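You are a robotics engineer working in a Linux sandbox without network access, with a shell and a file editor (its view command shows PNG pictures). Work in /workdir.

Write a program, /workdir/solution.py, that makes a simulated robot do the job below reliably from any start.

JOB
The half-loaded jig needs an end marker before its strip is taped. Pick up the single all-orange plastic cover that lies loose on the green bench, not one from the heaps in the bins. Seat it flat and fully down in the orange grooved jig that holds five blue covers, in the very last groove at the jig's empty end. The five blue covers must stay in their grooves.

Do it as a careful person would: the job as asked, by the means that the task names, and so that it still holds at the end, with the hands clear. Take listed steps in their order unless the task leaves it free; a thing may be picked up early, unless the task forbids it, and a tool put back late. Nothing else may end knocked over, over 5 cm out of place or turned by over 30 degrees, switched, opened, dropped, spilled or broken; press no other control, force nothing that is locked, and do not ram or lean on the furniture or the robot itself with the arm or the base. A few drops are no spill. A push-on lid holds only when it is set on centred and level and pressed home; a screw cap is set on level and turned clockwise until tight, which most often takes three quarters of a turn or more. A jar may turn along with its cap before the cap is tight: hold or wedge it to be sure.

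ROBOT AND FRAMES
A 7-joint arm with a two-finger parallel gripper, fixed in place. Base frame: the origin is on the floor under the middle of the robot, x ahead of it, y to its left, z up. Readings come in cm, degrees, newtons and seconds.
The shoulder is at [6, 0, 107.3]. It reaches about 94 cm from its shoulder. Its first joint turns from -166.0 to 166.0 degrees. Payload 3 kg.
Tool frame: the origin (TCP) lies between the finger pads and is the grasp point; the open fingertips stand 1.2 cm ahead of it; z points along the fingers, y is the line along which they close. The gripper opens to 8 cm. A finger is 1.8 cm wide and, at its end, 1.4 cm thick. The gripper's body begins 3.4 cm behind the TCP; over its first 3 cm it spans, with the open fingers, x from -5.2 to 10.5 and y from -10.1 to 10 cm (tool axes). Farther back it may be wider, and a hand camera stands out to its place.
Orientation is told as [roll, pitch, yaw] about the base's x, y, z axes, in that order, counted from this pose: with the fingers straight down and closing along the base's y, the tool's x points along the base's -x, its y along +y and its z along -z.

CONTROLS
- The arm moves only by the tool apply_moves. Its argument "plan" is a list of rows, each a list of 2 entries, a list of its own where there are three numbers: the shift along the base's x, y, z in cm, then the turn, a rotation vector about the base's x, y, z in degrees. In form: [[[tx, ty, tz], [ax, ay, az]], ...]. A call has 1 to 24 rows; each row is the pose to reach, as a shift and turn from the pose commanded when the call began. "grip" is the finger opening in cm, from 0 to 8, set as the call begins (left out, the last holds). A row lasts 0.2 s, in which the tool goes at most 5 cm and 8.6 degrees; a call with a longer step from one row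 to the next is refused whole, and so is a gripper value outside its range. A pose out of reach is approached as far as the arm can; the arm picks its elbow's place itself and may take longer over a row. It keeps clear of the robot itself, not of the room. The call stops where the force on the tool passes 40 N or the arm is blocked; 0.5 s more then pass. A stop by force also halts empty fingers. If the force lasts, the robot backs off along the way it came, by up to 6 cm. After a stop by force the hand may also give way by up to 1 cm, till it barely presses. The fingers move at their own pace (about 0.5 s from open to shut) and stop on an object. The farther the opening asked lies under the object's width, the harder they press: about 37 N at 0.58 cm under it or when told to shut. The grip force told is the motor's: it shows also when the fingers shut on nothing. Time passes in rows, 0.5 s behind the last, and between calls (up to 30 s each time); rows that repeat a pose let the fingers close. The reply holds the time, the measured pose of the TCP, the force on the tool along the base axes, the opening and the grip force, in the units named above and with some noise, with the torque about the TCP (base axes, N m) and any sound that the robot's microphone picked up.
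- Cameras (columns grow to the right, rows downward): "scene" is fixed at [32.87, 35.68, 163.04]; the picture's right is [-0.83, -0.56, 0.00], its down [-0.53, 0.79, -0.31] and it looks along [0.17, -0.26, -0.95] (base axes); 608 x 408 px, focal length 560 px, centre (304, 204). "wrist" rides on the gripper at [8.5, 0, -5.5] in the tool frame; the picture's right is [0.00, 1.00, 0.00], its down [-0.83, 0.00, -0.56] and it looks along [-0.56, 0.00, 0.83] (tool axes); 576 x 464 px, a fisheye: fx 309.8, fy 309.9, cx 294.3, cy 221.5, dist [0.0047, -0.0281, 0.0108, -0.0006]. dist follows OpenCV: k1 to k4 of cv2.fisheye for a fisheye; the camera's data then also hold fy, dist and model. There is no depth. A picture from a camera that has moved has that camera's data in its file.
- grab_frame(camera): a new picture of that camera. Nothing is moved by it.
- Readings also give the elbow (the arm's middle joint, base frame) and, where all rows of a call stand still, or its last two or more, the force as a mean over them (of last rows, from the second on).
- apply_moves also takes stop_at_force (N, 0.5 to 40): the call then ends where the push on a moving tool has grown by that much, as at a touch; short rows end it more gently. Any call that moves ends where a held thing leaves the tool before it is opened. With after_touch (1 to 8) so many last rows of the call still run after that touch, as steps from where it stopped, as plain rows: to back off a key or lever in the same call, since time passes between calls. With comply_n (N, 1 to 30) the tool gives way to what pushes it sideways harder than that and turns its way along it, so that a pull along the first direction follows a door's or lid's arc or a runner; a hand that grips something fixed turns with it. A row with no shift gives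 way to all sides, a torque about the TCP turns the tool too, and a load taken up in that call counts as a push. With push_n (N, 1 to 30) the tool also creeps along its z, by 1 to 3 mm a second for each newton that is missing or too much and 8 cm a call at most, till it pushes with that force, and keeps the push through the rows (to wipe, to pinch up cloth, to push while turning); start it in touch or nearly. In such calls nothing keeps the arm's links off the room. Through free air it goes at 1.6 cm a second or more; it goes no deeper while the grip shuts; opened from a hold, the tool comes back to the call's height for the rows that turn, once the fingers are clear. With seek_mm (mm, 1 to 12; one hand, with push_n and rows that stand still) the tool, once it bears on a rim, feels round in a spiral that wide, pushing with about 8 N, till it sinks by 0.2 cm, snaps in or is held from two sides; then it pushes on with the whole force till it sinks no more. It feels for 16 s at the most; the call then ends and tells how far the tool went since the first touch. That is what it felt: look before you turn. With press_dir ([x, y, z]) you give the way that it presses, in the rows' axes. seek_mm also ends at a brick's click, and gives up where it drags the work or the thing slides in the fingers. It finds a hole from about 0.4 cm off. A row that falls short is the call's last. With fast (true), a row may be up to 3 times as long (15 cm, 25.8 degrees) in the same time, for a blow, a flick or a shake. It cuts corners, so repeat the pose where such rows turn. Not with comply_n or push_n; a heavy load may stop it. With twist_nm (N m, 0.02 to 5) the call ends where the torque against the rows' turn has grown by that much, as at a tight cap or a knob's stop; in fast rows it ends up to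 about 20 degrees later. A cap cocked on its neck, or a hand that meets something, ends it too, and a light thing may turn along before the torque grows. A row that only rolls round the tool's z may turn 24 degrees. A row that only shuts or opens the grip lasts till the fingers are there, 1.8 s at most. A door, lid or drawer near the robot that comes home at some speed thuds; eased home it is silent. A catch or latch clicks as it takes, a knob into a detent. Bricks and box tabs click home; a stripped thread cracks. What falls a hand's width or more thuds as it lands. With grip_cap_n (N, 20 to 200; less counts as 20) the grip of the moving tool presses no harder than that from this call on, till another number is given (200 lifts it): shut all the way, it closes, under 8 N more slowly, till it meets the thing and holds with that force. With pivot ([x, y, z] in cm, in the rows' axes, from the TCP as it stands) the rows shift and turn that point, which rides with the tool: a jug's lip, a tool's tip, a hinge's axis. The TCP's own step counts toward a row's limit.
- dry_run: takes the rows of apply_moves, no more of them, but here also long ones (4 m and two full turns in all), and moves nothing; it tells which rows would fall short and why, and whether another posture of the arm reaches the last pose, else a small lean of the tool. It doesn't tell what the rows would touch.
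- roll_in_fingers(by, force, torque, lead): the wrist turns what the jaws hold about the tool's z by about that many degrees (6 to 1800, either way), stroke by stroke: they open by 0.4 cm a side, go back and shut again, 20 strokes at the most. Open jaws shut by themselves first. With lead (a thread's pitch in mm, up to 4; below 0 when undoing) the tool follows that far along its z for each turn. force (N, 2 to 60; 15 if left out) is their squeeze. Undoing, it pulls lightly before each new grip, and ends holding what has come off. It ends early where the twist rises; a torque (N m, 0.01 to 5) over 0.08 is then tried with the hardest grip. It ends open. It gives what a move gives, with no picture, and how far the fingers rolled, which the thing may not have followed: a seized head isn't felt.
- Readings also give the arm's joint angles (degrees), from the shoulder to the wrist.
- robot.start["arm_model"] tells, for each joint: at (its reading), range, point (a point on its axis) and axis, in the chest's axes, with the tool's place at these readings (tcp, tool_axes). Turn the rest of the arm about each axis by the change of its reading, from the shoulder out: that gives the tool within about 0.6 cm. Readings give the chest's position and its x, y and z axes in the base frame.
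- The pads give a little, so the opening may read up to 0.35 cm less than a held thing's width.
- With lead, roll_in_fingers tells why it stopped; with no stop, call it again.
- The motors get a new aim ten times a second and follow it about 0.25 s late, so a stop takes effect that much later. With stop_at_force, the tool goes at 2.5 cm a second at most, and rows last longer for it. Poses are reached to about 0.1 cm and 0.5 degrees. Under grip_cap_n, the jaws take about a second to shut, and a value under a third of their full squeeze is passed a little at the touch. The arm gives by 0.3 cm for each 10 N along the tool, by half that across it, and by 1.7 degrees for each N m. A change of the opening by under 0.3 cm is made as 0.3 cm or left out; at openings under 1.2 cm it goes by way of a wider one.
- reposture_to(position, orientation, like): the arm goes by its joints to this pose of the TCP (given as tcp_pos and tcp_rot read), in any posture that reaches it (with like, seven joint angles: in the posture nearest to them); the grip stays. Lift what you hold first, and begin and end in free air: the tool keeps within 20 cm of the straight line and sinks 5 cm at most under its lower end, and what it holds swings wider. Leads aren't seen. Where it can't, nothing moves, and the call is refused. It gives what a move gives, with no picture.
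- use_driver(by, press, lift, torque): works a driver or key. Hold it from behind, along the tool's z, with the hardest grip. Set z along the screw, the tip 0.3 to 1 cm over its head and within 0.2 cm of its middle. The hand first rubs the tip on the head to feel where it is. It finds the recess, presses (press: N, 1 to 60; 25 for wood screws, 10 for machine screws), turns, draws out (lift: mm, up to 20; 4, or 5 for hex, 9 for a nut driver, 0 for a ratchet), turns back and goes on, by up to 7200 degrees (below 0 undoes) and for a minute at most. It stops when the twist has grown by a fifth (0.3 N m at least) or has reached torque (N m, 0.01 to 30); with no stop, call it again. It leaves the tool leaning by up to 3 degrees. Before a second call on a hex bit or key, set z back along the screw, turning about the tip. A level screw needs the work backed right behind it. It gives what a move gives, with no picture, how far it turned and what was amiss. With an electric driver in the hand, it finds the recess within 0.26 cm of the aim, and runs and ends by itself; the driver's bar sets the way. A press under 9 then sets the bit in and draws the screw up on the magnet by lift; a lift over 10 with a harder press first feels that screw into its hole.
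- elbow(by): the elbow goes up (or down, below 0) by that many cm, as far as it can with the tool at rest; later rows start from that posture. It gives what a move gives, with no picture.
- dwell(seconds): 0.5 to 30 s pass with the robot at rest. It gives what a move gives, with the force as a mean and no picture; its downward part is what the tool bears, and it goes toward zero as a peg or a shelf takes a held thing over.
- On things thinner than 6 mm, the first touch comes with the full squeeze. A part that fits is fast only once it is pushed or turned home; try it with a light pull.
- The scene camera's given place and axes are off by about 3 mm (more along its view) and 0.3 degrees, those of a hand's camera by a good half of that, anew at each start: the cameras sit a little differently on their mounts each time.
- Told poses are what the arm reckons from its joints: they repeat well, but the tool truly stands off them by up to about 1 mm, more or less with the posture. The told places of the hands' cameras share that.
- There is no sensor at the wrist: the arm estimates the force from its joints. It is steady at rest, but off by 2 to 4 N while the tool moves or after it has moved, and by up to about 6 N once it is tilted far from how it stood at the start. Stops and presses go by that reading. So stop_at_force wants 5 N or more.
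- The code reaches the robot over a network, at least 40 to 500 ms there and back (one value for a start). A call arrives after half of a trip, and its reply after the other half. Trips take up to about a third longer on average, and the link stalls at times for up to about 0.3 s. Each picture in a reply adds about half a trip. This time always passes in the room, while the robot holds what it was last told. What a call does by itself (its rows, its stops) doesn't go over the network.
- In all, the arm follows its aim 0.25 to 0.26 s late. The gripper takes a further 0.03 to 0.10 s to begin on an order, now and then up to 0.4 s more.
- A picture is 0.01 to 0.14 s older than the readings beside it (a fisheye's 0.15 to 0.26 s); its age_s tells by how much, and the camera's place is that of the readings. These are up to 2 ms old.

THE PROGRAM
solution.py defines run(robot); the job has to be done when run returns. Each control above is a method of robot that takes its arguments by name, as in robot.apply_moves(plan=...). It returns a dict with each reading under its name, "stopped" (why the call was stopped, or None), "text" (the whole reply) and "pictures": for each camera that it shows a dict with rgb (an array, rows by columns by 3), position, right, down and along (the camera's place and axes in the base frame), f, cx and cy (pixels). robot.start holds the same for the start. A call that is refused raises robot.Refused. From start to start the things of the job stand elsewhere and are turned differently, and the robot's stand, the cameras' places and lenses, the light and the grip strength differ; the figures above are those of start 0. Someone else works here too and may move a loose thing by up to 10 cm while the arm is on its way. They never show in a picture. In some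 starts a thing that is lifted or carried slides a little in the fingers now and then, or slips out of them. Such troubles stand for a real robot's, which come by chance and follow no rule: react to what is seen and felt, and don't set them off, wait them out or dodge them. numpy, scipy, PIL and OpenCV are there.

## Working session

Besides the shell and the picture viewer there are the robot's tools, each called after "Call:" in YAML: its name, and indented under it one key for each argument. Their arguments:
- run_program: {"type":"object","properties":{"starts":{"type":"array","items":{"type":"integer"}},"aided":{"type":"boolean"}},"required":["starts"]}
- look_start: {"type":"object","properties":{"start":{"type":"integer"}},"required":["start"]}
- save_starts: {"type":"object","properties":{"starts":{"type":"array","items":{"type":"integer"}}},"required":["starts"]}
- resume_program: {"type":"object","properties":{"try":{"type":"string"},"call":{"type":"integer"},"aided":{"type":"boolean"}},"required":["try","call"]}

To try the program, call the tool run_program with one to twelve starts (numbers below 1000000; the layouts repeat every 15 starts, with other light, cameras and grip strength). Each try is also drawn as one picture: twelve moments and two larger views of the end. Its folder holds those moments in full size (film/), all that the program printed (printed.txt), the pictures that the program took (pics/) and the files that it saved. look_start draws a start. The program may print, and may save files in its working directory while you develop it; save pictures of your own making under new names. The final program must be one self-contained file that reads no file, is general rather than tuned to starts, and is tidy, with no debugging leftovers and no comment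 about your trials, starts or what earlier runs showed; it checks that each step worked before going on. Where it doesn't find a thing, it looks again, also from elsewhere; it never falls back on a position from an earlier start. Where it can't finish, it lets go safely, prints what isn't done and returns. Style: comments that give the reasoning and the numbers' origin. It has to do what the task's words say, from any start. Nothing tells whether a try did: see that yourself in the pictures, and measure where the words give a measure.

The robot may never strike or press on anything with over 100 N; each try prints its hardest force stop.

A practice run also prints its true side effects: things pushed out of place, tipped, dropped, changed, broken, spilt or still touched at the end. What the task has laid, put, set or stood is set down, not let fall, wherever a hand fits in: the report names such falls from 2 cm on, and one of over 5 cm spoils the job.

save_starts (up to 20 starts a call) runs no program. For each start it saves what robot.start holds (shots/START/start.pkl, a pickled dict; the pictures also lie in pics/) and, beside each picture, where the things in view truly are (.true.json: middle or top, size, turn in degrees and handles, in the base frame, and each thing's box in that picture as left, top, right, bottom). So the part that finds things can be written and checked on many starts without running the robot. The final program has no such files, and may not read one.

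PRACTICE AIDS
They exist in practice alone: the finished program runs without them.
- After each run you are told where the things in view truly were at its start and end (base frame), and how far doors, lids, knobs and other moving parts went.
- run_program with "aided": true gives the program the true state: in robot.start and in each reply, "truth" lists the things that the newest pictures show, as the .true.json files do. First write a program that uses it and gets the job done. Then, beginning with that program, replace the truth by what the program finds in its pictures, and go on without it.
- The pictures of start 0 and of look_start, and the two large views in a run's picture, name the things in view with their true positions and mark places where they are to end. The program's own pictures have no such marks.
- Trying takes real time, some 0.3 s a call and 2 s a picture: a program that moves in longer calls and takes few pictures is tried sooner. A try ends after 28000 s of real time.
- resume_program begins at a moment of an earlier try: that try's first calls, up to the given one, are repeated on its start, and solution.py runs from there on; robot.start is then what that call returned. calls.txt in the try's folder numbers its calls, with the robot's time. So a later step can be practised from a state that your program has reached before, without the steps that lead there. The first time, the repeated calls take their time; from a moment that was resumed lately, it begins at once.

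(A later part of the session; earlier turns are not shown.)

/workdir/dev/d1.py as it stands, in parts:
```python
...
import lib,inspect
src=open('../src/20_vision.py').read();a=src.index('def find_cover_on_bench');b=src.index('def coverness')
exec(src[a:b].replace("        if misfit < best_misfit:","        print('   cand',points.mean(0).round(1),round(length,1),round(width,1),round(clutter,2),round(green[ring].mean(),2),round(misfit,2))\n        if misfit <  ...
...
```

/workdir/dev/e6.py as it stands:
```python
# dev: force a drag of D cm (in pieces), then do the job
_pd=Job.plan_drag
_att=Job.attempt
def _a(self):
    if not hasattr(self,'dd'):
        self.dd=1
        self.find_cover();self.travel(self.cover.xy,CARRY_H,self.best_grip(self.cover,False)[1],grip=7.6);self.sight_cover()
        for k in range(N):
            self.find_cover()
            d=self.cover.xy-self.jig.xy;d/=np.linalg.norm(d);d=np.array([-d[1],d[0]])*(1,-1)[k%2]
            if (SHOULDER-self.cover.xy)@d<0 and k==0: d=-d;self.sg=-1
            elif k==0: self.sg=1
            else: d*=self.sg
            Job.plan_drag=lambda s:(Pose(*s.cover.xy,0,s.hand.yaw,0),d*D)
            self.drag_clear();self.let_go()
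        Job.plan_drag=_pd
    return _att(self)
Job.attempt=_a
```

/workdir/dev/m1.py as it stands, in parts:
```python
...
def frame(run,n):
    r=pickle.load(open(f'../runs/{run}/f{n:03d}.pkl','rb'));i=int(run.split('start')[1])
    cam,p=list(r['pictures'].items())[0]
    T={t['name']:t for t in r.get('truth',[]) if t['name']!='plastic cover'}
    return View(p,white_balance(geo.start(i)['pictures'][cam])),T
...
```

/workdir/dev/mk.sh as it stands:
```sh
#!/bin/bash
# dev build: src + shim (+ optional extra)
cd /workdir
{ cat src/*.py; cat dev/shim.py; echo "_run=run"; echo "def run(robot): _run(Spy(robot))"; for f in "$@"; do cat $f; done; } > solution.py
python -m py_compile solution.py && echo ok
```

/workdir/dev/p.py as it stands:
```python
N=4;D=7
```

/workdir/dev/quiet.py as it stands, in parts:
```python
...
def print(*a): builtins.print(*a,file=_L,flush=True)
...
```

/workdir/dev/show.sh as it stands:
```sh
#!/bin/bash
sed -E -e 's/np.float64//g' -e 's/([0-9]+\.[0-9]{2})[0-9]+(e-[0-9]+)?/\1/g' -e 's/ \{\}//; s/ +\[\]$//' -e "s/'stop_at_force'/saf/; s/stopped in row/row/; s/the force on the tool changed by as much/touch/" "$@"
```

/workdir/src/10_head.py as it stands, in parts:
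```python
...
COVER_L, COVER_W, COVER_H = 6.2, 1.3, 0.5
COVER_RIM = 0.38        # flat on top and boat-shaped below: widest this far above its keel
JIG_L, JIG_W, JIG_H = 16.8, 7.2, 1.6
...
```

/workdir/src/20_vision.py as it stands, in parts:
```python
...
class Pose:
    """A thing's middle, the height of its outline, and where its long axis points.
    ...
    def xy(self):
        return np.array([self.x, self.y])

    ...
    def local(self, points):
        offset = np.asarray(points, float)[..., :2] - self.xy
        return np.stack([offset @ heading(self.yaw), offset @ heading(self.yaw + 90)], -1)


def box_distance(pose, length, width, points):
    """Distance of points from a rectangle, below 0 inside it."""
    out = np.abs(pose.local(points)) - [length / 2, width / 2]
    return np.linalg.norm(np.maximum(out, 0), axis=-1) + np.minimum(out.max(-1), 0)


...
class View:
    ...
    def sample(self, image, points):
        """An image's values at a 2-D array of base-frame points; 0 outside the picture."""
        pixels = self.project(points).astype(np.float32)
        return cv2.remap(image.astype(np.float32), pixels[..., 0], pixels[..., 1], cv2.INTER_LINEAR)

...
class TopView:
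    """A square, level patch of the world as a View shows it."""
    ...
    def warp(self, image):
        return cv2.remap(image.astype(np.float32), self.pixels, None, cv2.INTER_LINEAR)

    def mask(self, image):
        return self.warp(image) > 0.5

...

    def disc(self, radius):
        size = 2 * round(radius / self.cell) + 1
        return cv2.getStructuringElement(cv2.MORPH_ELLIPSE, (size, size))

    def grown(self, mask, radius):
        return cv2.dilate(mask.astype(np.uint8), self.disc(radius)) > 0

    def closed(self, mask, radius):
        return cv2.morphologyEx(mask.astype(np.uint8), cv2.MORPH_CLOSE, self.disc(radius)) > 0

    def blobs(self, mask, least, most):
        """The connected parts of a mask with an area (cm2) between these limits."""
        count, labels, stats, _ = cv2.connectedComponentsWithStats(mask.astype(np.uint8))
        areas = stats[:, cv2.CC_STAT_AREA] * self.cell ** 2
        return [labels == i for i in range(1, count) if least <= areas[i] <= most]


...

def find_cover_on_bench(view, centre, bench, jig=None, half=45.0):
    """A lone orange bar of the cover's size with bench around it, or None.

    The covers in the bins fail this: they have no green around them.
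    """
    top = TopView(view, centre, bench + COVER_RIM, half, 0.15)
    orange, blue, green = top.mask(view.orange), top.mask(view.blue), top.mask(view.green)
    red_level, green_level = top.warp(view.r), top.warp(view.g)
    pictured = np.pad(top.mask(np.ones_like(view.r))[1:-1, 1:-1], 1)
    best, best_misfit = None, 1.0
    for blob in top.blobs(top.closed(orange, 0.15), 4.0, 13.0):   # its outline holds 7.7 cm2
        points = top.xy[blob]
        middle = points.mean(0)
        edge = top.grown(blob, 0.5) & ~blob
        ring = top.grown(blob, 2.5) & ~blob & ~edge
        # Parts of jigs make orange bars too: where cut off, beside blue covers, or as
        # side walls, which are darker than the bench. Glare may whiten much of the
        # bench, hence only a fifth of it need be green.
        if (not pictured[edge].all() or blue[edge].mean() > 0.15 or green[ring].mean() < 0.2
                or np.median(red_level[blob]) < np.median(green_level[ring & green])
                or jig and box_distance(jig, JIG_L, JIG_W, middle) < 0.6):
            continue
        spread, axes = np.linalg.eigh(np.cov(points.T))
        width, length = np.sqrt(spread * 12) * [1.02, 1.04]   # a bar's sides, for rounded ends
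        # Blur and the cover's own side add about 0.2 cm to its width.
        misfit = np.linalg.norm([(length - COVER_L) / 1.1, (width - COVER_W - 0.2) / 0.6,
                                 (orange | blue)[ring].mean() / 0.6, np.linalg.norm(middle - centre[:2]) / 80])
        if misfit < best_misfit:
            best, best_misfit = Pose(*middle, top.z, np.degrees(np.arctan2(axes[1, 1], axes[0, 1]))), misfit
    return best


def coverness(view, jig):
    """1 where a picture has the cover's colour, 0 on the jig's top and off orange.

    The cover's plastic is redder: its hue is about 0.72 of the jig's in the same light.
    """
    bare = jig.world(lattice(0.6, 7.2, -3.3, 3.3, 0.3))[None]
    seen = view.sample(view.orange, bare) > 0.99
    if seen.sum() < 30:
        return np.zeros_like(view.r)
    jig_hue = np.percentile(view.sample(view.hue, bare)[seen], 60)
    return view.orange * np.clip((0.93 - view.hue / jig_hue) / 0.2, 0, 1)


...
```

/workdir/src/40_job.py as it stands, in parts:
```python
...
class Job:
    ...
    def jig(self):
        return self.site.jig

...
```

```bash
cd /workdir; bash dev/show.sh runs/019_start0/log.txt | cut -c1-200 | sed -n '15,200p' | grep -v "look scene" | cut -c1-150 | tail -75
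```

```text
  [13] look wrist T [64.4, 15.5, 76.2] y19 t0 z[76.0, 76.5] rel(13.3,-21.8)
   DRAG (Pose(x=(64.41), y=(15.56), z=0, yaw=(100.38), slope=0), array([-4.38, -5.45 ]))
  [15] t=15 [64.38, 15.57, 88.18] [-0.1, 0.0, 100.6] F [0.7, -0.2, 0.0] w 0.0 24.9 {'grip': 0.0}
  [16] t=19 [64.41, 15.61, 78.59] [-0.1, 0.0, 100.6] F [-0.3, 0.4, -0.5] w 0.0 24.8 {saf: 8.0}
  [17] t=24 [64.42, 15.61, 77.74] [0.0, 0.0, 100.6] F [-0.8, 1.4, -0.5] w 0.0 24.8 {saf: 6.0} row 19: touch
  [18] t=25 [64.42, 15.61, 77.73] [-0.1, 0.0, 100.6] F [-1.2, 1.2, 2.1] w 0.0 25.4
  [19] t=30 [62.69, 13.42, 77.72] [-0.1, 0.0, 100.7] F [1.3, 3.4, 2.2] w 0.0 25.1
  [20] t=35 [60.86, 11.17, 77.72] [-0.1, 0.0, 100.6] F [0.4, 3.0, 2.1] w 0.0 25.2
  [21] t=38 [60.0, 10.2, 77.72] [0.0, -0.1, 100.7] F [-1.5, 2.6, 4.6] w 0.0 25.4
  [22] t=39 [60.06, 10.13, 79.62] [-0.1, 0.0, 100.6] F [0.3, 0.2, -1.3] w 0.0 24.9
  [23] t=40 [60.06, 10.13, 79.62] [-0.1, 0.0, 100.6] F [0.3, 0.2, -1.5] w 3.51 0.1 {'grip': 3.5}
  [24] t=42 [60.0, 10.15, 88.15] [-0.1, 0.0, 100.6] F [0.5, -1.8, -1.8] w 3.51 0.0
  [25] t=44 [59.96, 10.09, 102.12] [-0.1, 0.0, 100.1] F [-0.2, 0.0, -0.5] w 8.0 0.0 {'grip': 8.0}
  [26] look wrist T [61.3, 11.2, 76.2] y19 t0 z[76.0, 76.5] rel(9.5,-25.5)
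   DRAG (Pose(x=(61.27), y=(11.27), z=0, yaw=(100.38), slope=0), array([5.61, 4.17]))
  [28] t=46 [61.26, 11.32, 88.12] [0.0, 0.0, 100.1] F [-1.3, 0.1, -1.4] w 0.0 28.6 {'grip': 0.0}
  [29] t=50 [61.27, 11.34, 78.53] [0.0, 0.0, 100.1] F [-1.2, 0.3, -1.2] w 0.0 27.9 {saf: 8.0}
  [30] t=54 [61.29, 11.34, 77.73] [0.0, 0.0, 100.1] F [-1.5, 0.2, -0.9] w 0.0 28.2 {saf: 6.0} row 18: touch
  [31] t=55 [61.29, 11.34, 77.72] [-0.1, 0.0, 100.1] F [-2.2, 0.0, 1.5] w 0.0 28.1
  [32] t=60 [63.56, 13.0, 77.71] [0.0, 0.0, 100.1] F [-2.0, -0.6, 1.9] w 0.0 29.1
  [33] t=65 [65.78, 14.63, 77.73] [0.0, 0.1, 100.1] F [-3.9, -0.5, 4.0] w 0.0 27.8
  [34] t=68 [66.91, 15.5, 77.73] [-0.1, 0.1, 100.2] F [-1.4, -0.5, 2.4] w 0.0 28.4
  [35] t=69 [66.83, 15.5, 79.58] [-0.1, 0.0, 100.1] F [-0.3, 1.5, -0.1] w 0.0 28.6
  [36] t=71 [66.83, 15.5, 79.58] [-0.1, 0.0, 100.1] F [-0.1, 1.4, -0.3] w 3.51 0.0 {'grip': 3.5}
  [37] t=72 [66.84, 15.49, 88.14] [-0.1, 0.0, 100.1] F [-0.3, 0.4, 0.7] w 3.51 0.1
  [38] t=74 [66.83, 15.44, 102.13] [-0.2, 0.0, 100.6] F [-0.1, 0.2, -0.6] w 8.0 0.0 {'grip': 8.0}
  [39] look wrist T [65.7, 14.4, 76.3] y17 t1 z[76.0, 76.6] rel(14.4,-23.2)
  [41] t=75 [65.94, 15.02, 102.05] [-0.2, 0.0, 100.6] F [-1.2, 0.4, -0.3] w 8.0 0.1 {'grip': 8.0}
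  [42] look wrist T [65.7, 14.4, 76.3] y17 t1 z[76.0, 76.6] rel(14.4,-23.2)
  [44] t=78 [47.47, 34.78, 88.11] [-0.2, 0.1, 100.6] F [0.1, 1.3, -0.8] w 8.0 0.0 {'grip': 8.0}
  [45] t=80 [47.46, 34.72, 81.43] [-0.2, 0.0, 100.6] F [1.0, -0.2, 0.2] w 8.0 0.0
  [46] look wrist T [65.7, 14.4, 76.3] y17 t1 z[76.0, 76.6] rel(14.4,-23.2)
   inspect None None
  [47] t=81 [47.54, 34.7, 88.17] [-0.2, 0.0, 100.6] F [0.1, 0.9, 0.0] w 8.0 0.1
  [48] t=82 [48.48, 28.89, 88.12] [-0.2, 0.0, 100.6] F [-0.5, -1.1, -0.4] w 8.0 0.0 {'grip': 8.0}
  [49] t=84 [48.47, 28.88, 81.42] [-0.2, 0.0, 100.6] F [0.3, 1.4, -0.3] w 8.0 0.0
  [50] look wrist T [65.7, 14.4, 76.3] y17 t1 z[76.0, 76.6] rel(14.4,-23.2)
   inspect None None
  [51] t=85 [48.51, 28.88, 88.08] [-0.2, 0.0, 100.6] F [-1.7, 1.3, -1.6] w 8.0 0.1
  [52] t=87 [63.92, 31.13, 102.1] [-0.1, 0.0, 100.6] F [-0.7, 0.9, -0.1] w 8.0 0.0 {'grip': 8.0}
  [53] look wrist T [65.7, 14.4, 76.3] y17 t1 z[76.0, 76.6] rel(14.4,-23.2)
  [55] t=89 [65.95, 14.94, 102.1] [-0.2, 0.0, 100.6] F [0.3, 0.7, 1.0] w 8.0 0.1 {'grip': 8.0}
  [56] look wrist T [65.7, 14.4, 76.3] y17 t1 z[76.0, 76.6] rel(14.4,-23.2)
  [58] t=91 [51.79, 20.85, 102.14] [-0.2, 0.0, 100.6] F [-0.4, -0.1, -1.1] w 8.0 0.0 {'grip': 8.0}
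  [59] look wrist T [65.7, 14.4, 76.3] y17 t1 z[76.0, 76.6] rel(14.4,-23.2)
  [61] t=93 [65.83, 14.47, 102.11] [-0.1, 0.0, 100.6] F [-0.8, -0.1, -0.7] w 8.0 0.0 {'grip': 8.0}
  [62] look wrist T [65.7, 14.4, 76.3] y17 t1 z[76.0, 76.6] rel(14.4,-23.2)
  [64] t=95 [54.68, 5.04, 102.13] [-0.2, 0.0, 100.6] F [-0.4, -0.4, -1.3] w 8.0 0.2 {'grip': 8.0}
  [65] look wrist T [65.7, 14.4, 76.3] y17 t1 z[76.0, 76.6] rel(14.4,-23.2)
  [67] t=97 [65.78, 14.45, 102.12] [-0.1, 0.0, 100.6] F [-0.3, 1.0, -1.2] w 8.0 0.1 {'grip': 8.0}
  [68] look wrist T [65.7, 14.4, 76.3] y17 t1 z[76.0, 76.6] rel(14.4,-23.2)
  [70] t=99 [69.76, -0.26, 102.12] [-0.2, 0.0, 100.6] F [-1.6, 0.7, -0.2] w 8.0 0.1 {'grip': 8.0}
  [71] look wrist T [65.7, 14.4, 76.3] y17 t1 z[76.0, 76.6] rel(14.4,-23.2)
  [73] t=101 [65.78, 14.55, 102.11] [-0.2, 0.1, 100.6] F [-0.4, -0.3, -0.9] w 8.0 0.1 {'grip': 8.0}
  [74] look wrist T [65.7, 14.4, 76.3] y17 t1 z[76.0, 76.6] rel(14.4,-23.2)
  [76] t=104 [81.9, 10.06, 102.09] [-0.1, 0.0, 100.6] F [-0.4, 0.9, -1.6] w 8.0 0.1 {'grip': 8.0}
  [77] look wrist T [65.7, 14.4, 76.3] y17 t1 z[76.0, 76.6] rel(14.4,-23.2)
  [79] t=106 [65.86, 14.57, 102.08] [-0.2, 0.0, 100.6] F [-1.4, 1.4, -0.9] w 8.0 0.0 {'grip': 8.0}
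  [80] look wrist T [65.7, 14.4, 76.3] y17 t1 z[76.0, 76.6] rel(14.4,-23.2)
  [82] t=108 [79.04, 25.83, 102.09] [-0.1, 0.0, 100.6] F [-1.0, -0.1, -0.6] w 8.0 0.0 {'grip': 8.0}
  [83] look wrist T [65.7, 14.4, 76.3] y17 t1 z[76.0, 76.6] rel(14.4,-23.2)
  [85] t=111 [65.9, 14.47, 102.11] [-0.2, 0.0, 100.6] F [-1.5, 0.8, -1.0] w 8.0 0.0 {'grip': 8.0}
  [86] look wrist T [65.7, 14.4, 76.3] y17 t1 z[76.0, 76.6] rel(14.4,-23.2)
```

View /workdir/runs/019_start0/film.png

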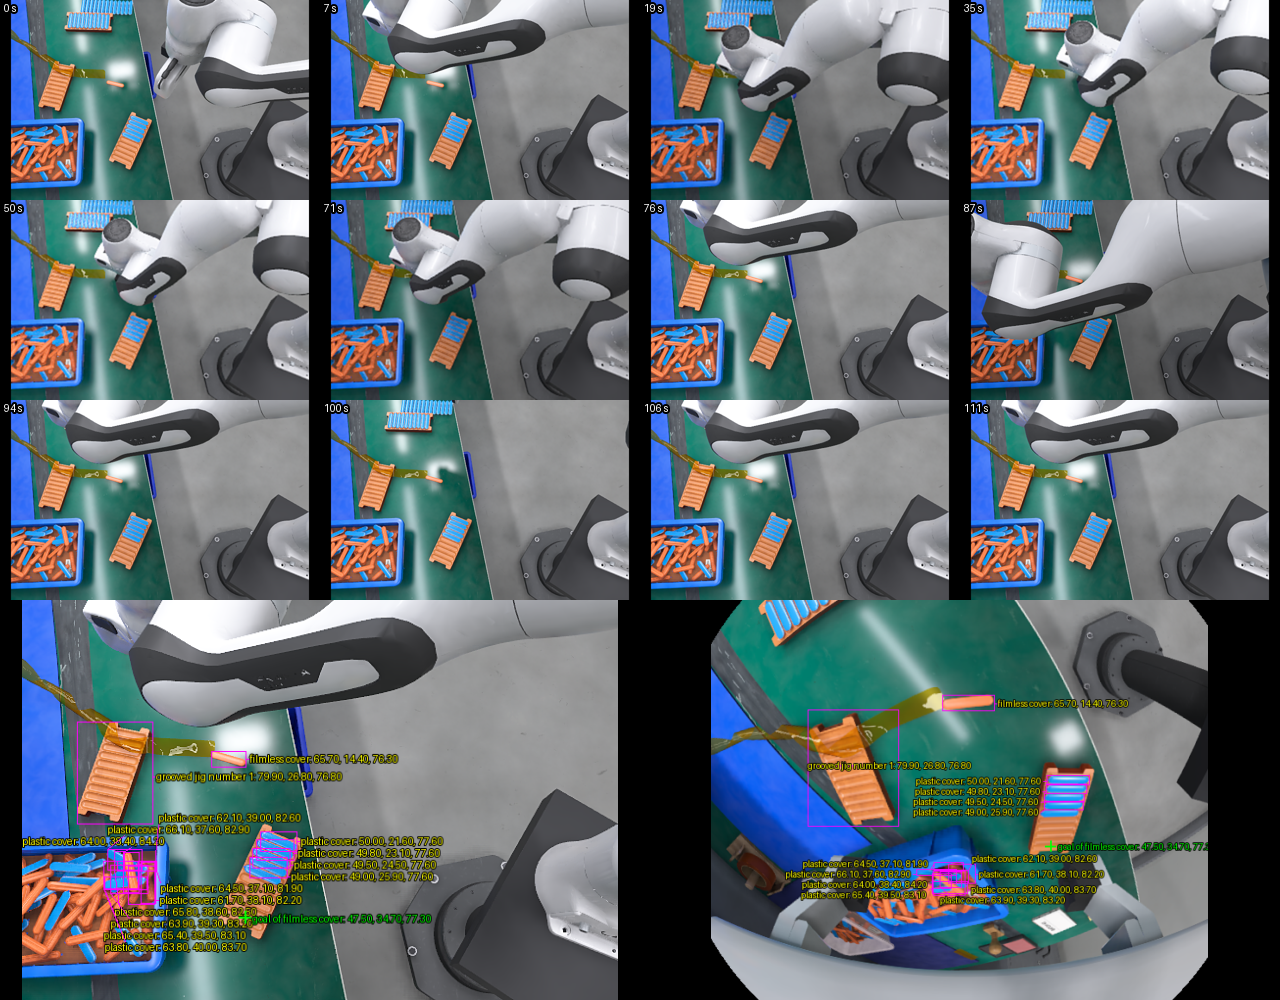

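```bash
cd /workdir/dev; cat m1.py lib.py t5.py; cat > g1.py <<'E'
from m1 import *
ims=[]
for n in (39,40,53,54):
    v,T=frame('019_start0',n)
    top=TopView(v,(68,16),76.38,12,0.06)
    rgb=np.dstack([top.warp(v.rgb[...,k]) for k in range(3)]).clip(0,255).astype(np.uint8)
    m=np.dstack([top.mask(v.orange)*255]*3).astype(np.uint8)
    h=(top.warp(v.hue).clip(0,1)*255).astype(np.uint8)
    ims.append(np.vstack([rgb,m,np.dstack([h]*3)]))
    P=np.array([[[65.7,14.4,76.4],[69.5,16,76],[72,17.3,76],[74,18,76]]]);print([v.sample(v.rgb[...,k],P).round() for k in range(3)],v.sample(v.hue,P).round(2))
cv2.imwrite('o.png',cv2.resize(np.hstack(ims)[...,::-1],None,fx=.75,fy=.75))
E
python g1.py
```

```text
from lib import *
import re
def frames(run,tags):
    out=[]
    L=open(f'../runs/{run}/log.txt').read()
    for n,tag in re.findall(r'PIC (\d+) (\w+)',L):
        if tag in tags: out.append((int(n),tag))
    return out
def frame(run,n):
    r=pickle.load(open(f'../runs/{run}/f{n:03d}.pkl','rb'));i=int(run.split('start')[1])
    cam,p=list(r['pictures'].items())[0]
    T={t['name']:t for t in r.get('truth',[]) if t['name']!='plastic cover'}
    return View(p,white_balance(geo.start(i)['pictures'][cam])),T
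if __name__=='__main__':
  ims=[]
  for run in ['014_start0','014_start2','014_start3','014_start8','014_start9','014_start13']:
    i=int(run.split('start')[1]);s=SV(i,'scene');w,T=frame(run,frames(run,['over'])[0][0])
    jig=find_jig(w,w.position[:2],76) or find_jig(s,s.position[:2],76)
    im=None
    for k,v in enumerate((s,w)):
        top=TopView(v,jig.xy,83.5,30,.15)
        deep=v.blue&(v.g-v.r<0.55*(v.b-v.r))
        if im is None: im=np.zeros(top.xy.shape[:2]+(3,),np.uint8)
        im[...,2 if k else 0]=255*top.mask(deep)
        if k==0: im[...,1]=90*top.mask(v.green)
    J1=Pose(24.6,64.3,0,145.5)
    for p in jig.world(J1.local(np.array([[13.8,79.6],[32.5,76.3]]))):
        cv2.circle(im,tuple(np.rint((p[:2]-top.corner)/top.cell).astype(int).tolist()),3,(255,255,0),-1)
    body=np.vstack([lattice(-2.8,2.8,-10.1,10.1,1.4),lattice(-10.5,5.2,-1.6,1.6,1)])
    for p in Pose(*groove(jig).xy,0,jig.yaw).world(body):
        cv2.circle(im,tuple(np.rint((p[:2]-top.corner)/top.cell).astype(int).tolist()),1,(255,255,255),-1)
    ims.append(im[::-1].copy())
  geo.grid(ims,3,'o.png')
import glob
exec(''.join(open(f).read() for f in sorted(glob.glob('/workdir/src/*.py'))))
import geo,pickle,json,time
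def overlay(v,poses,scale=1,crop=None):
    im=v.rgb.astype(np.uint8).copy()
    if scale!=1: im=cv2.resize(im,None,fx=scale,fy=scale,interpolation=cv2.INTER_CUBIC)
    for p,o in poses:
        if p is None: continue
        for u in (v.project(p.world(o[:,:2]))+.5)*scale-.5:
            cv2.circle(im,(int(round(u[0])),int(round(u[1]))),1 if scale>1 else 0,(255,255,0),-1)
    if crop is not None:
        x,y,w,h=[int(k*scale) for k in crop]
        im=np.pad(im,((h,h),(w,w),(0,0)))[y+h-h//2:y+h-h//2+h,x+w-w//2:x+w-w//2+w]
    return im
def classes(v):
    im=np.zeros(v.rgb.shape,np.uint8)+60
    im[v.green]=(0,150,0);im[v.orange]=(255,140,0);im[v.blue]=(0,100,255);return im
def SV(i,cam):
    p=geo.start(i)['pictures'][cam]; return View(p,white_balance(p))
from m1 import *
# the bench finder on all saved starts and on all high frames of runs
bad=0;n=0;miss=0
for i in range(60):
    c=geo.truth(i).get('filmless cover')
    for cam in ('scene','wrist'):
        v=SV(i,cam);ctr=SV(i,'scene');ctr=ctr.position+ctr.axes[2]*(76-ctr.position[2])/ctr.axes[2][2]
        vis=any(t['name']=='filmless cover' for t in json.load(open(f'../shots/{i}/pics/000_{cam}.true.json'))['things'])
        p=find_cover_on_bench(v,ctr,76);n+=1
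        if p and (not c or np.linalg.norm(p.xy-c['centre'][:2])>2): bad+=1;print('FALSE',i,cam,p.xy.round(1),vis)
        if vis and not p: miss+=1;print('miss',i,cam,end='; ')
print(n,bad,miss)
for d in sorted(glob.glob('../runs/01[245]_start*')):
    run=d.split('/')[-1]
    for f in sorted(glob.glob(d+'/f[0-9]*.pkl')):
        k=int(f[-7:-4]);v,T=frame(run,k);c=T.get('filmless cover');j=T.get('grooved jig number 2')
        if v.position[2]<90: continue
        jig=j and Pose(*j['centre'][:2],77.6,j['yaw']+90)
        ctr=c['centre'][:2] if c else (j['centre'][:2] if j else v.position[:2])
        p=find_cover_on_bench(v,np.array(ctr),76,jig)
        if p and (not c or np.linalg.norm(p.xy-c['centre'][:2])>2): print('FALSE',run,k,p.xy.round(1),c and c['centre'],v.position[2])
        if c and c['foot_top_z'][1]<76.6 and not p and v.position[2]<130: print('miss',run,k,jig and box_distance(jig,JIG_L,JIG_W,Pose(*c['centre'],c['yaw']).world(COVER_OUTLINE[:,:2])).min().round(1),end='; ')
[array([[249., 229.,  98.,  87.]], dtype=float32), array([[154., 219.,  95.,  90.]], dtype=float32), array([[105., 160.,  14.,  11.]], dtype=float32)] [[0.23 0.83 0.94 1.08]]
[array([[236., 129., 163., 184.]], dtype=float32), array([[183., 115., 156., 182.]], dtype=float32), array([[157.,  24., 101., 134.]], dtype=float32)] [[0.3  0.78 0.87 0.96]]
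[array([[0., 0., 0., 0.]], dtype=float32), array([[0., 0., 0., 0.]], dtype=float32), array([[0., 0., 0., 0.]], dtype=float32)] [[0. 0. 0. 0.]]
[array([[217.,  96., 125., 169.]], dtype=float32), array([[144.,  88., 123., 168.]], dtype=float32), array([[119.,  14., 123., 168.]], dtype=float32)] [[ 0.2   0.79 -0.08 -0.38]]
```

View /workdir/dev/o.png

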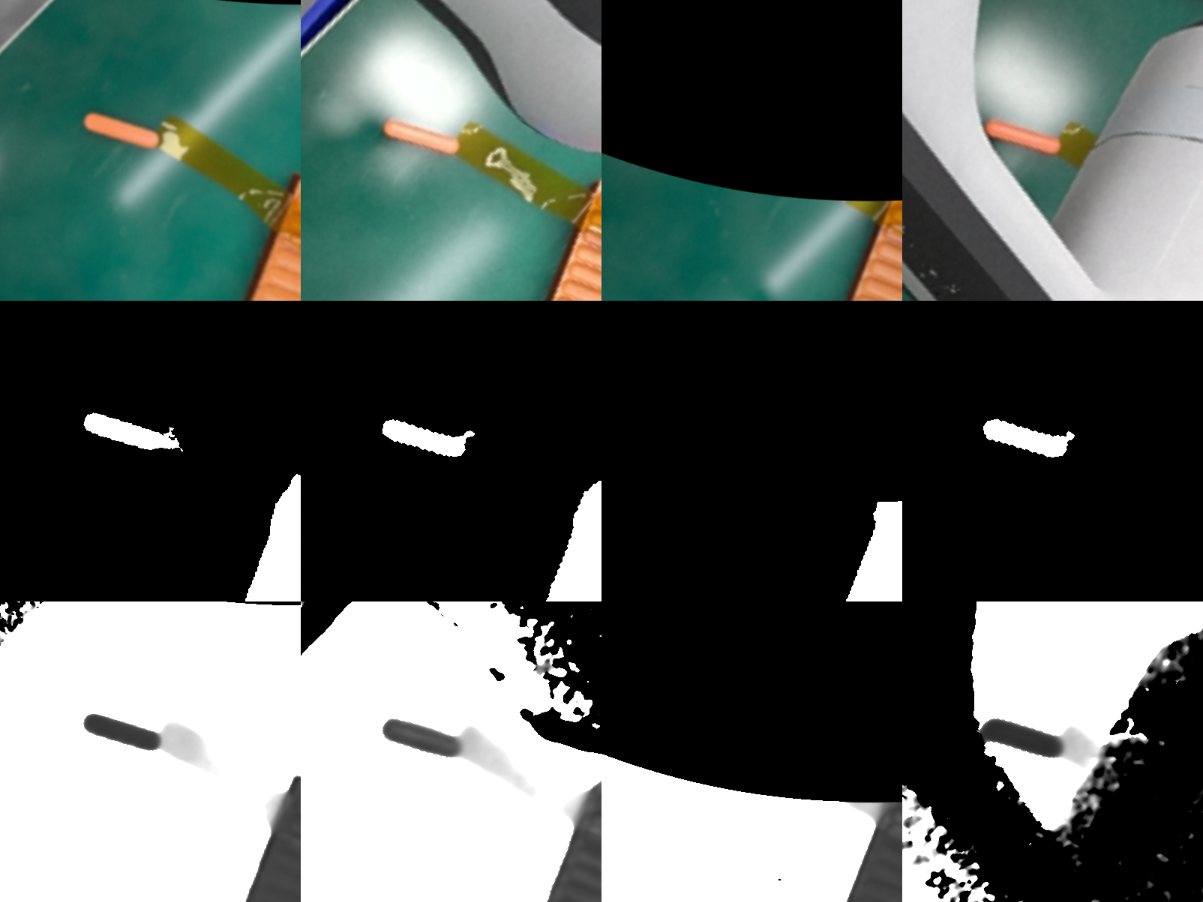

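```bash
cd /workdir; cd dev; python t5.py > /tmp/t5_before.txt; cat /tmp/t5_before.txt | cut -c1-1500; cd ..; python - <<'E'
s=open('src/20_vision.py').read()
s=s.replace('''    def blobs(self, mask, least, most):''','''    def opened(self, mask, radius):
        return cv2.morphologyEx(mask.astype(np.uint8), cv2.MORPH_OPEN, self.disc(radius)) > 0

    def blobs(self, mask, least, most):''')
a=s.index('def find_cover_on_bench');b=s.index('def coverness')
s=s[:a]+'''def find_cover_on_bench(view, centre, bench, jig=None, half=45.0):
    """A lone orange bar of the cover's size with bench around it, or None.

    The covers in the bins fail this: they have no green around them.
    """
    top = TopView(view, centre, bench + COVER_RIM, half, 0.15)
    orange, blue, green = top.mask(view.orange), top.mask(view.blue), top.mask(view.green)
    red_level, green_level = top.warp(view.r), top.warp(view.g)
    pictured = np.pad(top.mask(np.ones_like(view.r))[1:-1, 1:-1], 1)
    # Against the jig or the amber tape (hue 0.8, the cover's 0.3) it shows once they are cut away.
    eye = view.position
    for z in np.linspace(jig.z - JIG_H, jig.z, 3) if jig else ():
        rays = eye[:2] + (top.xy - eye[:2]) * (z - eye[2]) / (top.z - eye[2])
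        orange &= box_distance(jig, JIG_L, JIG_W, rays) > 0.1
    masks = top.closed(orange, 0.15), top.opened(orange & (top.warp(view.hue) < 0.55), 0.3)
    best, best_misfit = None, 1.0
    for blob in (blob for mask in masks for blob in top.blobs(mask, 4.0, 13.0)):   # it covers 7.7 cm2
        points = top.xy[blob]
        middle = points.mean(0)
        edge = top.grown(blob, 0.5) & ~blob
        ring = top.grown(blob, 2.5) & ~blob & ~edge
        # Parts of jigs make orange bars too: where cut off, beside blue covers, or as
        # side walls, which are darker than the bench. Glare may whiten much of the
        # bench, hence only a fifth of it need be green.
        if (not pictured[edge].all() or blue[edge].mean() > 0.15 or green[ring].mean() < 0.2
                or np.median(red_level[blob]) < np.median(green_level[ring & green])):
            continue
        spread, axes = np.linalg.eigh(np.cov(points.T))
        width, length = np.sqrt(spread * 12) * [1.02, 1.04]   # a bar's sides, for rounded ends
        # Blur and the cover's own side add about 0.2 cm to its width.
        misfit = np.linalg.norm([(length - COVER_L) / 1.1, (width - COVER_W - 0.2) / 0.6,
                                 (orange | blue)[ring].mean() / 0.6, np.linalg.norm(middle - centre[:2]) / 80])
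        if misfit < best_misfit:
            best, best_misfit = Pose(*middle, top.z, np.degrees(np.arctan2(axes[1, 1], axes[0, 1]))), misfit
    return best


'''+s[b:]
open('src/20_vision.py','w').write(s)
E
cd dev; sed -i "s/01\[245\]_start/01[24569]_start/" t5.py; time python t5.py | cut -c1-2500
```

```text
miss 5 wrist; miss 15 wrist; miss 28 wrist; miss 35 wrist; miss 37 wrist; miss 40 wrist; miss 45 wrist; miss 47 wrist; miss 53 wrist; miss 54 wrist; miss 55 wrist; 120 0 11
miss 014_start13 70 0.4; miss 014_start13 74 0.4; miss 014_start13 76 0.4; FALSE 014_start13 79 [-18.6  81.3] [14.1, 71.1, 76.2] 93.77
miss 014_start13 93 None; miss 014_start13 96 0.4; miss 014_start13 110 None; miss 014_start13 113 0.4; miss 014_start13 127 None; miss 014_start13 130 0.4; miss 014_start13 144 None; miss 014_start13 147 0.4; FALSE 014_start2 55 [-20.7  53.5] [20.5, 59.1, 77.4] 93.75
miss 014_start8 53 -0.1; miss 014_start8 57 -0.1; miss 014_start8 59 -0.1; miss 014_start8 62 -0.1; miss 014_start8 76 -0.1; miss 014_start8 79 -0.1; miss 014_start8 93 -0.1; miss 014_start8 96 -0.1; miss 014_start8 110 -0.1; miss 014_start8 113 -0.1; miss 014_start8 127 -0.1; miss 014_start8 130 -0.1; miss 015_start19 3 3.7; miss 015_start21 3 9.5; miss 015_start22 3 4.9; miss 015_start5 3 4.3; miss 015_start5 12 4.3; miss 015_start5 14 4.3; miss 015_start5 29 4.3; miss 015_start5 61 4.3; miss 015_start5 75 4.3; miss 015_start5 89 4.3; miss 015_start5 112 4.3; 
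miss 5 wrist; miss 15 wrist; miss 28 wrist; miss 35 wrist; miss 37 wrist; miss 40 wrist; miss 45 wrist; miss 47 wrist; miss 53 wrist; miss 54 wrist; miss 55 wrist; 120 0 11
miss 014_start13 110 None; miss 014_start13 127 None; FALSE 014_start2 55 [-20.7  53.5] [20.5, 59.1, 77.4] 93.75
miss 015_start19 3 3.7; miss 015_start21 3 9.5; miss 015_start22 3 4.9; miss 015_start5 3 4.3; miss 015_start5 12 4.3; miss 015_start5 14 4.3; miss 015_start5 29 4.3; miss 015_start5 61 4.3; miss 015_start5 75 4.3; miss 015_start5 89 4.3; miss 015_start5 112 4.3; miss 016_start21 3 9.5; FALSE 016_start21 221 [28.5 70.3] None 107.89
FALSE 016_start21 241 [30. 69.] None 107.89
FALSE 016_start21 242 [30.9 68.6] None 164.75
FALSE 016_start21 249 [30. 69.] None 107.85
FALSE 016_start21 250 [30.6 68.5] None 164.75
FALSE 016_start21 259 [31.8 68.4] None 107.91
FALSE 016_start21 260 [32.6 68. ] None 164.75
FALSE 016_start21 345 [32.9 66.5] None 107.76
FALSE 016_start21 346 [33.8 66.1] None 164.75
FALSE 016_start21 348 [33.  66.6] None 93.76
miss 016_start26 3 5.2; miss 016_start27 3 5.1; miss 016_start5 3 4.3; miss 016_start5 454 0.0; miss 016_start5 465 None; miss 016_start5 471 0.0; miss 016_start5 474 0.0; miss 016_start5 477 None; miss 019_start0 3 9.5; FALSE 019_start0 60 [89.7  7.5] [65.7, 14.4, 76.3] 163.04
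real	1m46.826s
user	1m45.730s
sys	0m6.288s
```

```bash
cd /workdir/dev; cat v1.py; cat > g2.py <<'E'
from m1 import *
import sys
ims=[]
for a in sys.argv[1:]:
    run,n=a.split(':');v,T=frame(run,int(n));im=v.rgb.clip(0,255).astype(np.uint8)[...,::-1].copy()
    im=cv2.resize(im,(576,464));cv2.putText(im,a,(5,20),0,.6,(0,255,255),2);ims.append(im)
while len(ims)%3: ims.append(ims[0]*0)
cv2.imwrite('o.png',np.vstack([np.hstack(ims[i:i+3]) for i in range(0,len(ims),3)]))
E
python g2.py 016_start21:241 016_start5:454 016_start5:471 016_start5:474 019_start0:60 016_start5:458 || grep -n "look wrist" ../runs/016_start5/log.txt | tail -12 | cut -c1-100
```

```text
from lib import *
import sys
ims=[]
for n in sys.argv[1:]:
    if 'start' in n: d=n;continue
    r=pickle.load(open(f'../runs/{d}/f{int(n):03d}.pkl','rb'));p=list(r['pictures'].values())[0]
    im=np.zeros((464,608,3),np.uint8);a=p['rgb'][...,:3];im[:a.shape[0],:a.shape[1]]=a
    cv2.putText(im,d[4:]+' '+n,(5,25),0,.8,(255,255,255),2);ims.append(im)
geo.grid(ims,3 if len(ims)>4 else 2,'o.png')
```

View /workdir/dev/o.png

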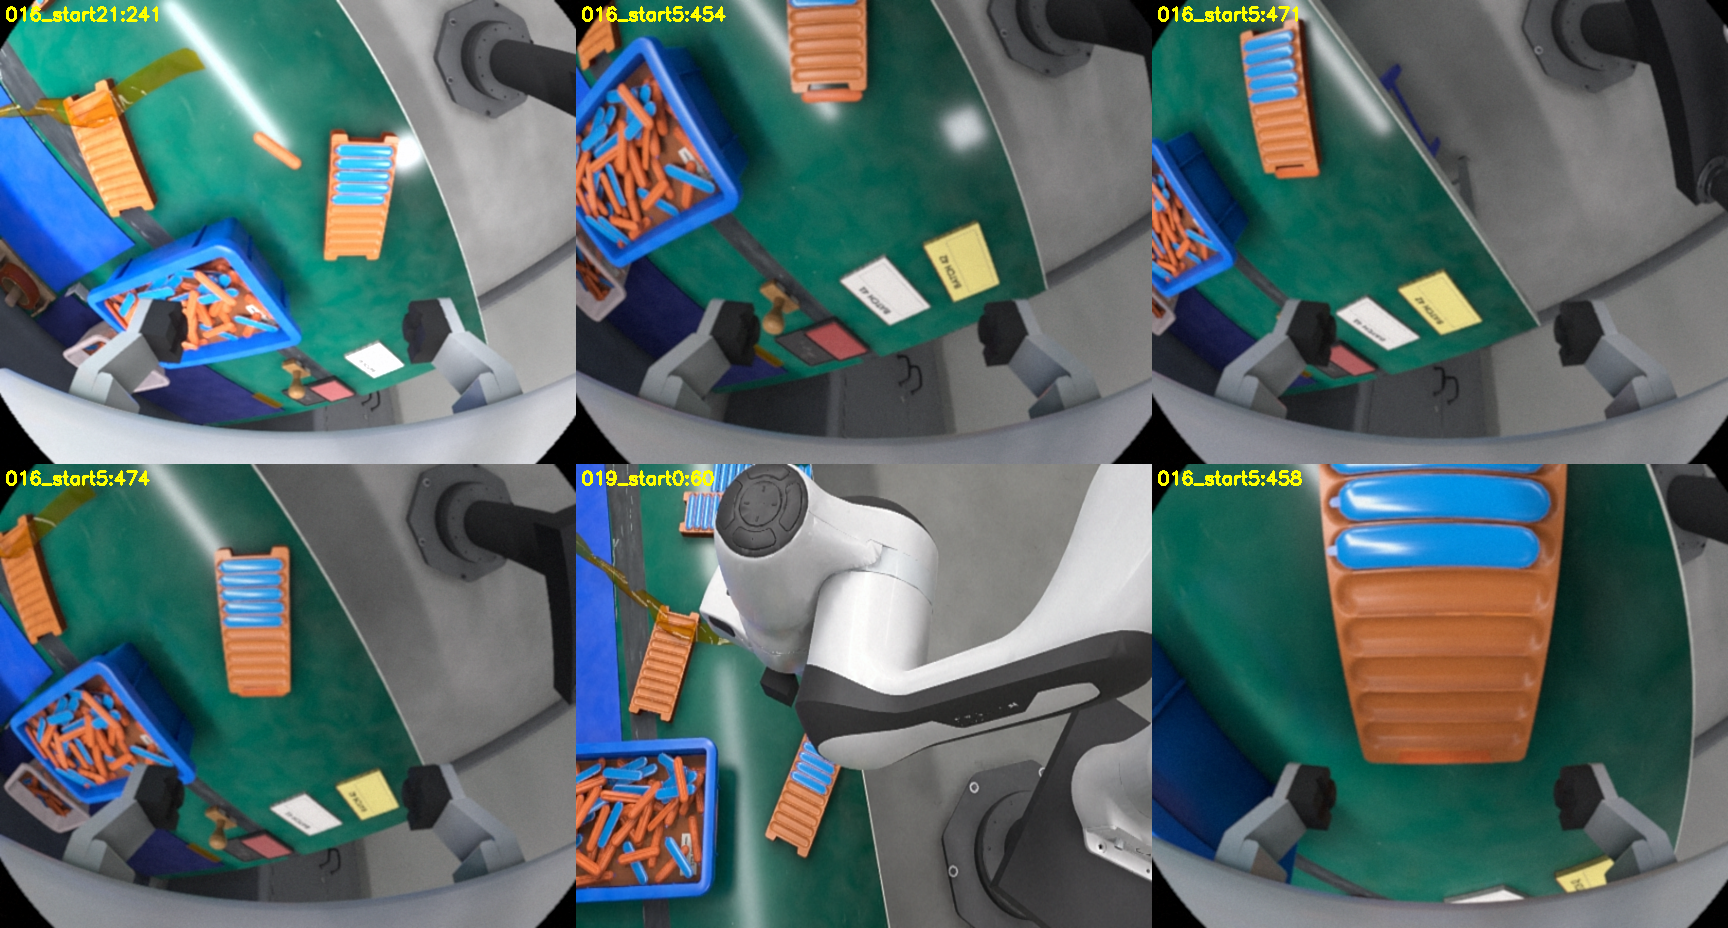

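```bash
cd /workdir/dev; cat > d1.py <<'E'
from m1 import *
import sys
src=open('../src/20_vision.py').read();a=src.index('def find_cover_on_bench');b=src.index('def coverness')
exec(src[a:b].replace("        if misfit < best_misfit:","        print('   cand',points.mean(0).round(1),round(length,1),round(width,1),round((orange | blue)[ring].mean(),2),round(green[ring].mean(),2),round(misfit,2))\n        if misfit < best_misfit:").replace("            continue","            print('   rej',middle.round(1),pictured[edge].all(),blue[edge].mean(),green[ring].mean(),np.median(red_level[blob]),np.median(green_level[ring & green]));continue"))
for a in sys.argv[1:]:
    run,n=a.split(':');v,T=frame(run,int(n));j=T['grooved jig number 2'];c=T['filmless cover']
    jig=Pose(*j['centre'][:2],77.6,j['yaw']+90);print(a,c['centre'],c['tilt'],c['foot_top_z'],jig.local(c['centre']))
    find_cover_on_bench(v,np.array(c['centre'][:2]),76,jig)
E
python d1.py 016_start5:454 016_start5:471 016_start5:474 019_start0:60; grep -n "look wrist" ../runs/016_start5/log.txt | tail -12 | cut -c1-100
```

```text
016_start5:454 [16.4, 68.7, 76.2] 0 [76.0, 76.5] [9.05508009 0.0743274 ]
   cand [16.3 68.8] 6.3 0.9 0.0 0.61 1.04
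   rej [ 36.6 100.8] False 0.3669064748201439 0.0 120.79414 nan
   cand [16.3 68.7] 5.7 0.9 0.0 0.59 1.15
016_start5:471 [16.4, 68.7, 76.2] 0 [76.0, 76.5] [9.05508009 0.0743274 ]
   rej [-18.2 108.7] True 0.0 0.2710733778047301 74.6145 87.14486
016_start5:474 [16.4, 68.7, 76.2] 0 [76.0, 76.5] [9.05508009 0.0743274 ]
   rej [ 33.  103.1] True 0.32967032967032966 0.0 108.132286 nan
   rej [ 33.3 111.1] False 0.3673469387755102 0.0 127.893364 nan
019_start0:60 [65.7, 14.4, 76.3] 1 [76.0, 76.6] [-16.44388524 -14.36275177]
   rej [89.8  7.6] True 0.1652892561983471 0.46078431372549017 153.59354 116.67459
   rej [79.5 45. ] False 0.46359223300970875 0.0 80.0769 nan
   cand [89.7  7.5] 6.8 1.7 0.23 0.46 0.77
527:  [429] look wrist T [16.8, 69.0, 77.1] y80 t17 z[75.9, 78.3] rel(0.3,2.2)
531:  [433] look wrist T [16.8, 69.0, 77.1] y80 t17 z[75.9, 78.3] rel(0.3,2.2)
541:  [440] look wrist T [17.1, 69.2, 77.1] y80 t25 z[75.8, 78.5] rel(0.7,2.0)
545:  [444] look wrist T [17.1, 69.2, 77.1] y80 t25 z[75.8, 78.5] rel(0.7,2.0)
558:  [454] look wrist T [16.4, 68.7, 76.2] y59 t0 z[76.0, 76.5] rel(-0.1,2.4)
562:  [458] look wrist T [16.4, 68.7, 76.2] y59 t0 z[76.0, 76.5] rel(-0.1,2.4)
567:  [462] look wrist T [16.4, 68.7, 76.2] y59 t0 z[76.0, 76.5] rel(-0.1,2.4)
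571:  [465] look wrist T [16.4, 68.7, 76.2] y59 t0 z[76.0, 76.5] rel(-0.1,2.4)
574:  [468] look wrist T [16.4, 68.7, 76.2] y59 t0 z[76.0, 76.5] rel(-0.1,2.4)
577:  [471] look wrist T [16.4, 68.7, 76.2] y59 t0 z[76.0, 76.5] rel(-0.1,2.4)
580:  [474] look wrist T [16.4, 68.7, 76.2] y59 t0 z[76.0, 76.5] rel(-0.1,2.4)
583:  [477] look wrist T [16.4, 68.7, 76.2] y59 t0 z[76.0, 76.5] rel(-0.1,2.4)
numpy/_core/fromnumeric.py:3860: RuntimeWarning: Mean of empty slice.
  return _methods._mean(a, axis=axis, dtype=dtype,
numpy/_core/_methods.py:144: RuntimeWarning: invalid value encountered in divide
  ret = ret.dtype.type(ret / rcount)
```

```bash
cd /workdir; python - <<'E'
s=open('src/20_vision.py').read()
s=s.replace('''    eye = view.position
    for z in np.linspace(jig.z - JIG_H, jig.z, 3) if jig else ():
        rays = eye[:2] + (top.xy - eye[:2]) * (z - eye[2]) / (top.z - eye[2])
        orange &= box_distance(jig, JIG_L, JIG_W, rays) > 0.1
    masks''','''    hidden = top.silhouette(jig) if jig else np.zeros_like(orange)
    orange, blue = orange & ~hidden, blue & ~hidden
    masks''')
s=s.replace('''        if (not pictured[edge].all() or blue[edge].mean() > 0.15 or green[ring].mean() < 0.2''','''        if (not pictured[edge].all() or blue[edge].mean() > 0.15 or green[ring].mean() < 0.2''')
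s=s.replace('''        # Blur and the cover's own side add about 0.2 cm to its width.
        misfit = np.linalg.norm([(length - COVER_L) / 1.1, (width - COVER_W - 0.2) / 0.6,''','''        # Blur and the cover's own side add about 0.2 cm to its width; the jig may hide 0.4.
        slack = 0.4 * (hidden[edge].mean() > 0.15)
        misfit = np.linalg.norm([(length - COVER_L) / 1.1, (width - COVER_W - 0.2 + slack / 2) / (0.6 + slack / 2),''')
s=s.replace('''    def disc(self, radius):''','''    def silhouette(self, jig):
        """What the jig, top and walls, takes up of this view."""
        eye = self.view.position
        rays = [eye[:2] + (self.xy - eye[:2]) * (z - eye[2]) / (self.z - eye[2])
                for z in np.linspace(jig.z - JIG_H, jig.z, 3)]
        return box_distance(jig, JIG_L, JIG_W, rays).min(0) < 0.1

    def disc(self, radius):''')
open('src/20_vision.py','w').write(s)
E
cd dev; python d1.py 016_start5:454 2>/dev/null; cd ..; echo "N=2;D=8" > dev/p.py; bash dev/mk.sh dev/p.py dev/e6.py
```

```text
016_start5:454 [16.4, 68.7, 76.2] 0 [76.0, 76.5] [9.05508009 0.0743274 ]
   cand [16.3 68.8] 6.3 0.9 0.0 0.61 0.54
   rej [ 36.6 100.8] False 0.3669064748201439 0.0 120.79414 nan
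   cand [16.3 68.7] 5.7 0.9 0.0 0.59 0.7
ok
```

Call:
run_program:
  starts: [0]
  aided: true

```text
start 0: the program ran to its end; ended at 154 s after 97 calls; force stops 0; side effects: none; picture: runs/020_start0/film.png
truly, at the start (base frame, cm): filmless cover middle [64.4, 15.5, 76.2], turned 19.0 degrees; tenth groove of jig 2 top [47.5, 34.7, 77.3], turned 10.0 degrees; plastic cover middle [50.0, 21.6, 77.6], turned 10.0 degrees; plastic cover middle [49.8, 23.1, 77.6], turned 10.0 degrees; plastic cover middle [49.5, 24.5, 77.6], turned 10.0 degrees; plastic cover middle [49.0, 25.9, 77.6], turned 10.0 degrees; plastic cover middle [49.1, 27.5, 77.6], turned 10.0 degrees; grooved jig number 2 middle [48.7, 28.1, 76.8], turned 10.0 degrees; plastic cover middle [61.7, 38.1, 82.2], turned 142.0 degrees; plastic cover middle [64.0, 38.4, 84.2], turned -37.0 degrees; plastic cover middle [62.1, 39.0, 82.6], turned 92.0 degrees; plastic cover middle [64.5, 37.1, 81.9], turned -141.0 degrees; plastic cover middle [63.9, 39.3, 83.2], turned -111.0 degrees; plastic cover middle [66.1, 37.6, 82.9], turned -173.0 degrees; plastic cover middle [63.8, 40.0, 83.7], turned -140.0 degrees; plastic cover middle [65.8, 38.6, 82.5], turned 156.0 degrees
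truly, at the end (base frame, cm): filmless cover middle [47.5, 34.7, 77.6], turned 10.0 degrees; tenth groove of jig 2 top [47.5, 34.7, 77.3], turned 10.0 degrees; plastic cover middle [49.1, 27.5, 77.6], turned 10.0 degrees; plastic cover middle [64.0, 38.4, 84.2], turned -37.0 degrees; plastic cover middle [49.0, 25.9, 77.6], turned 10.0 degrees; plastic cover middle [61.7, 38.1, 82.2], turned 142.0 degrees; plastic cover middle [62.1, 39.0, 82.6], turned 92.0 degrees; plastic cover middle [49.5, 24.5, 77.6], turned 10.0 degrees; plastic cover middle [58.3, 43.0, 81.9], turned 139.0 degrees; grooved jig number 2 middle [48.7, 28.1, 76.8], turned 10.0 degrees; plastic cover middle [63.8, 40.0, 83.7], turned -140.0 degrees; plastic cover middle [49.8, 23.1, 77.6], turned 10.0 degrees; plastic cover middle [63.9, 39.3, 83.2], turned -111.0 degrees; plastic cover middle [50.0, 21.6, 77.6], turned 10.0 degrees; plastic cover middle [64.5, 37.1, 81.9], turned -141.0 degrees; plastic cover middle [58.6, 46.0, 82.4], turned -14.0 degrees
Done: the orange cover is seated in the last groove, the five blue ones are in theirs.
```

```bash
cd /workdir; bash dev/show.sh runs/020_start0/log.txt | grep -E "look wrist|DRAG|ATT|PRESS" | cut -c1-130 | uniq -f1 | head -30; echo "N=6;D=8" > dev/p.py; bash dev/mk.sh dev/p.py dev/e6.py
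```

```text
  [3] look wrist T [64.4, 15.5, 76.2] y19 t0 z[76.0, 76.5] rel(13.3,-21.8)
   DRAG (Pose(x=(64.39), y=(15.59), z=0, yaw=(100.42), slope=0), array([-5.01, -6.23]))
  [26] look wrist T [60.6, 10.4, 76.2] y19 t0 z[76.0, 76.5] rel(8.7,-26.2)
   DRAG (Pose(x=(60.51), y=(10.46), z=0, yaw=(100.42), slope=0), array([6.65, 4.43]))
  [39] look wrist T [65.9, 13.8, 76.3] y19 t1 z[76.0, 76.6] rel(14.5,-23.8)
ATTEMPT Pose(x=(65.94), y=(13.91), z=(76.32), yaw=(-160.74), slope=0.0) on_jig False room 6.37 109.25 down False blocked False
  [42] look wrist T [65.9, 13.8, 76.3] y19 t1 z[76.0, 76.6] rel(14.5,-23.8)
ATTEMPT Pose(x=(65.86), y=(13.88), z=(76.32), yaw=(-160.59), slope=0.0) on_jig False room 6.37 109.40 down False blocked False
  [54] look wrist T [65.9, 13.8, 76.3] y19 t1 z[76.0, 76.6] rel(14.5,-23.8)
ATTEMPT Pose(x=(65.90), y=(13.92), z=(76.32), yaw=(-160.33), slope=0.0) on_jig False room 6.37 109.66 down False blocked False
  [66] look wrist T [65.9, 13.8, 76.3] y19 t1 z[76.0, 76.6] rel(14.5,-23.8)
  [80] look wrist T [47.3, 35.8, 80.7] y11 t0 z[80.4, 81.0] rel(-0.0,1.1)
  [87] look wrist T [47.5, 34.7, 77.6] y10 t0 z[77.3, 77.8] rel(0.0,0.0)
   PRESS 1.5 0.21
  [93] look wrist T [47.5, 34.7, 77.6] y10 t0 z[77.3, 77.8] rel(0.0,0.0)
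ok
```

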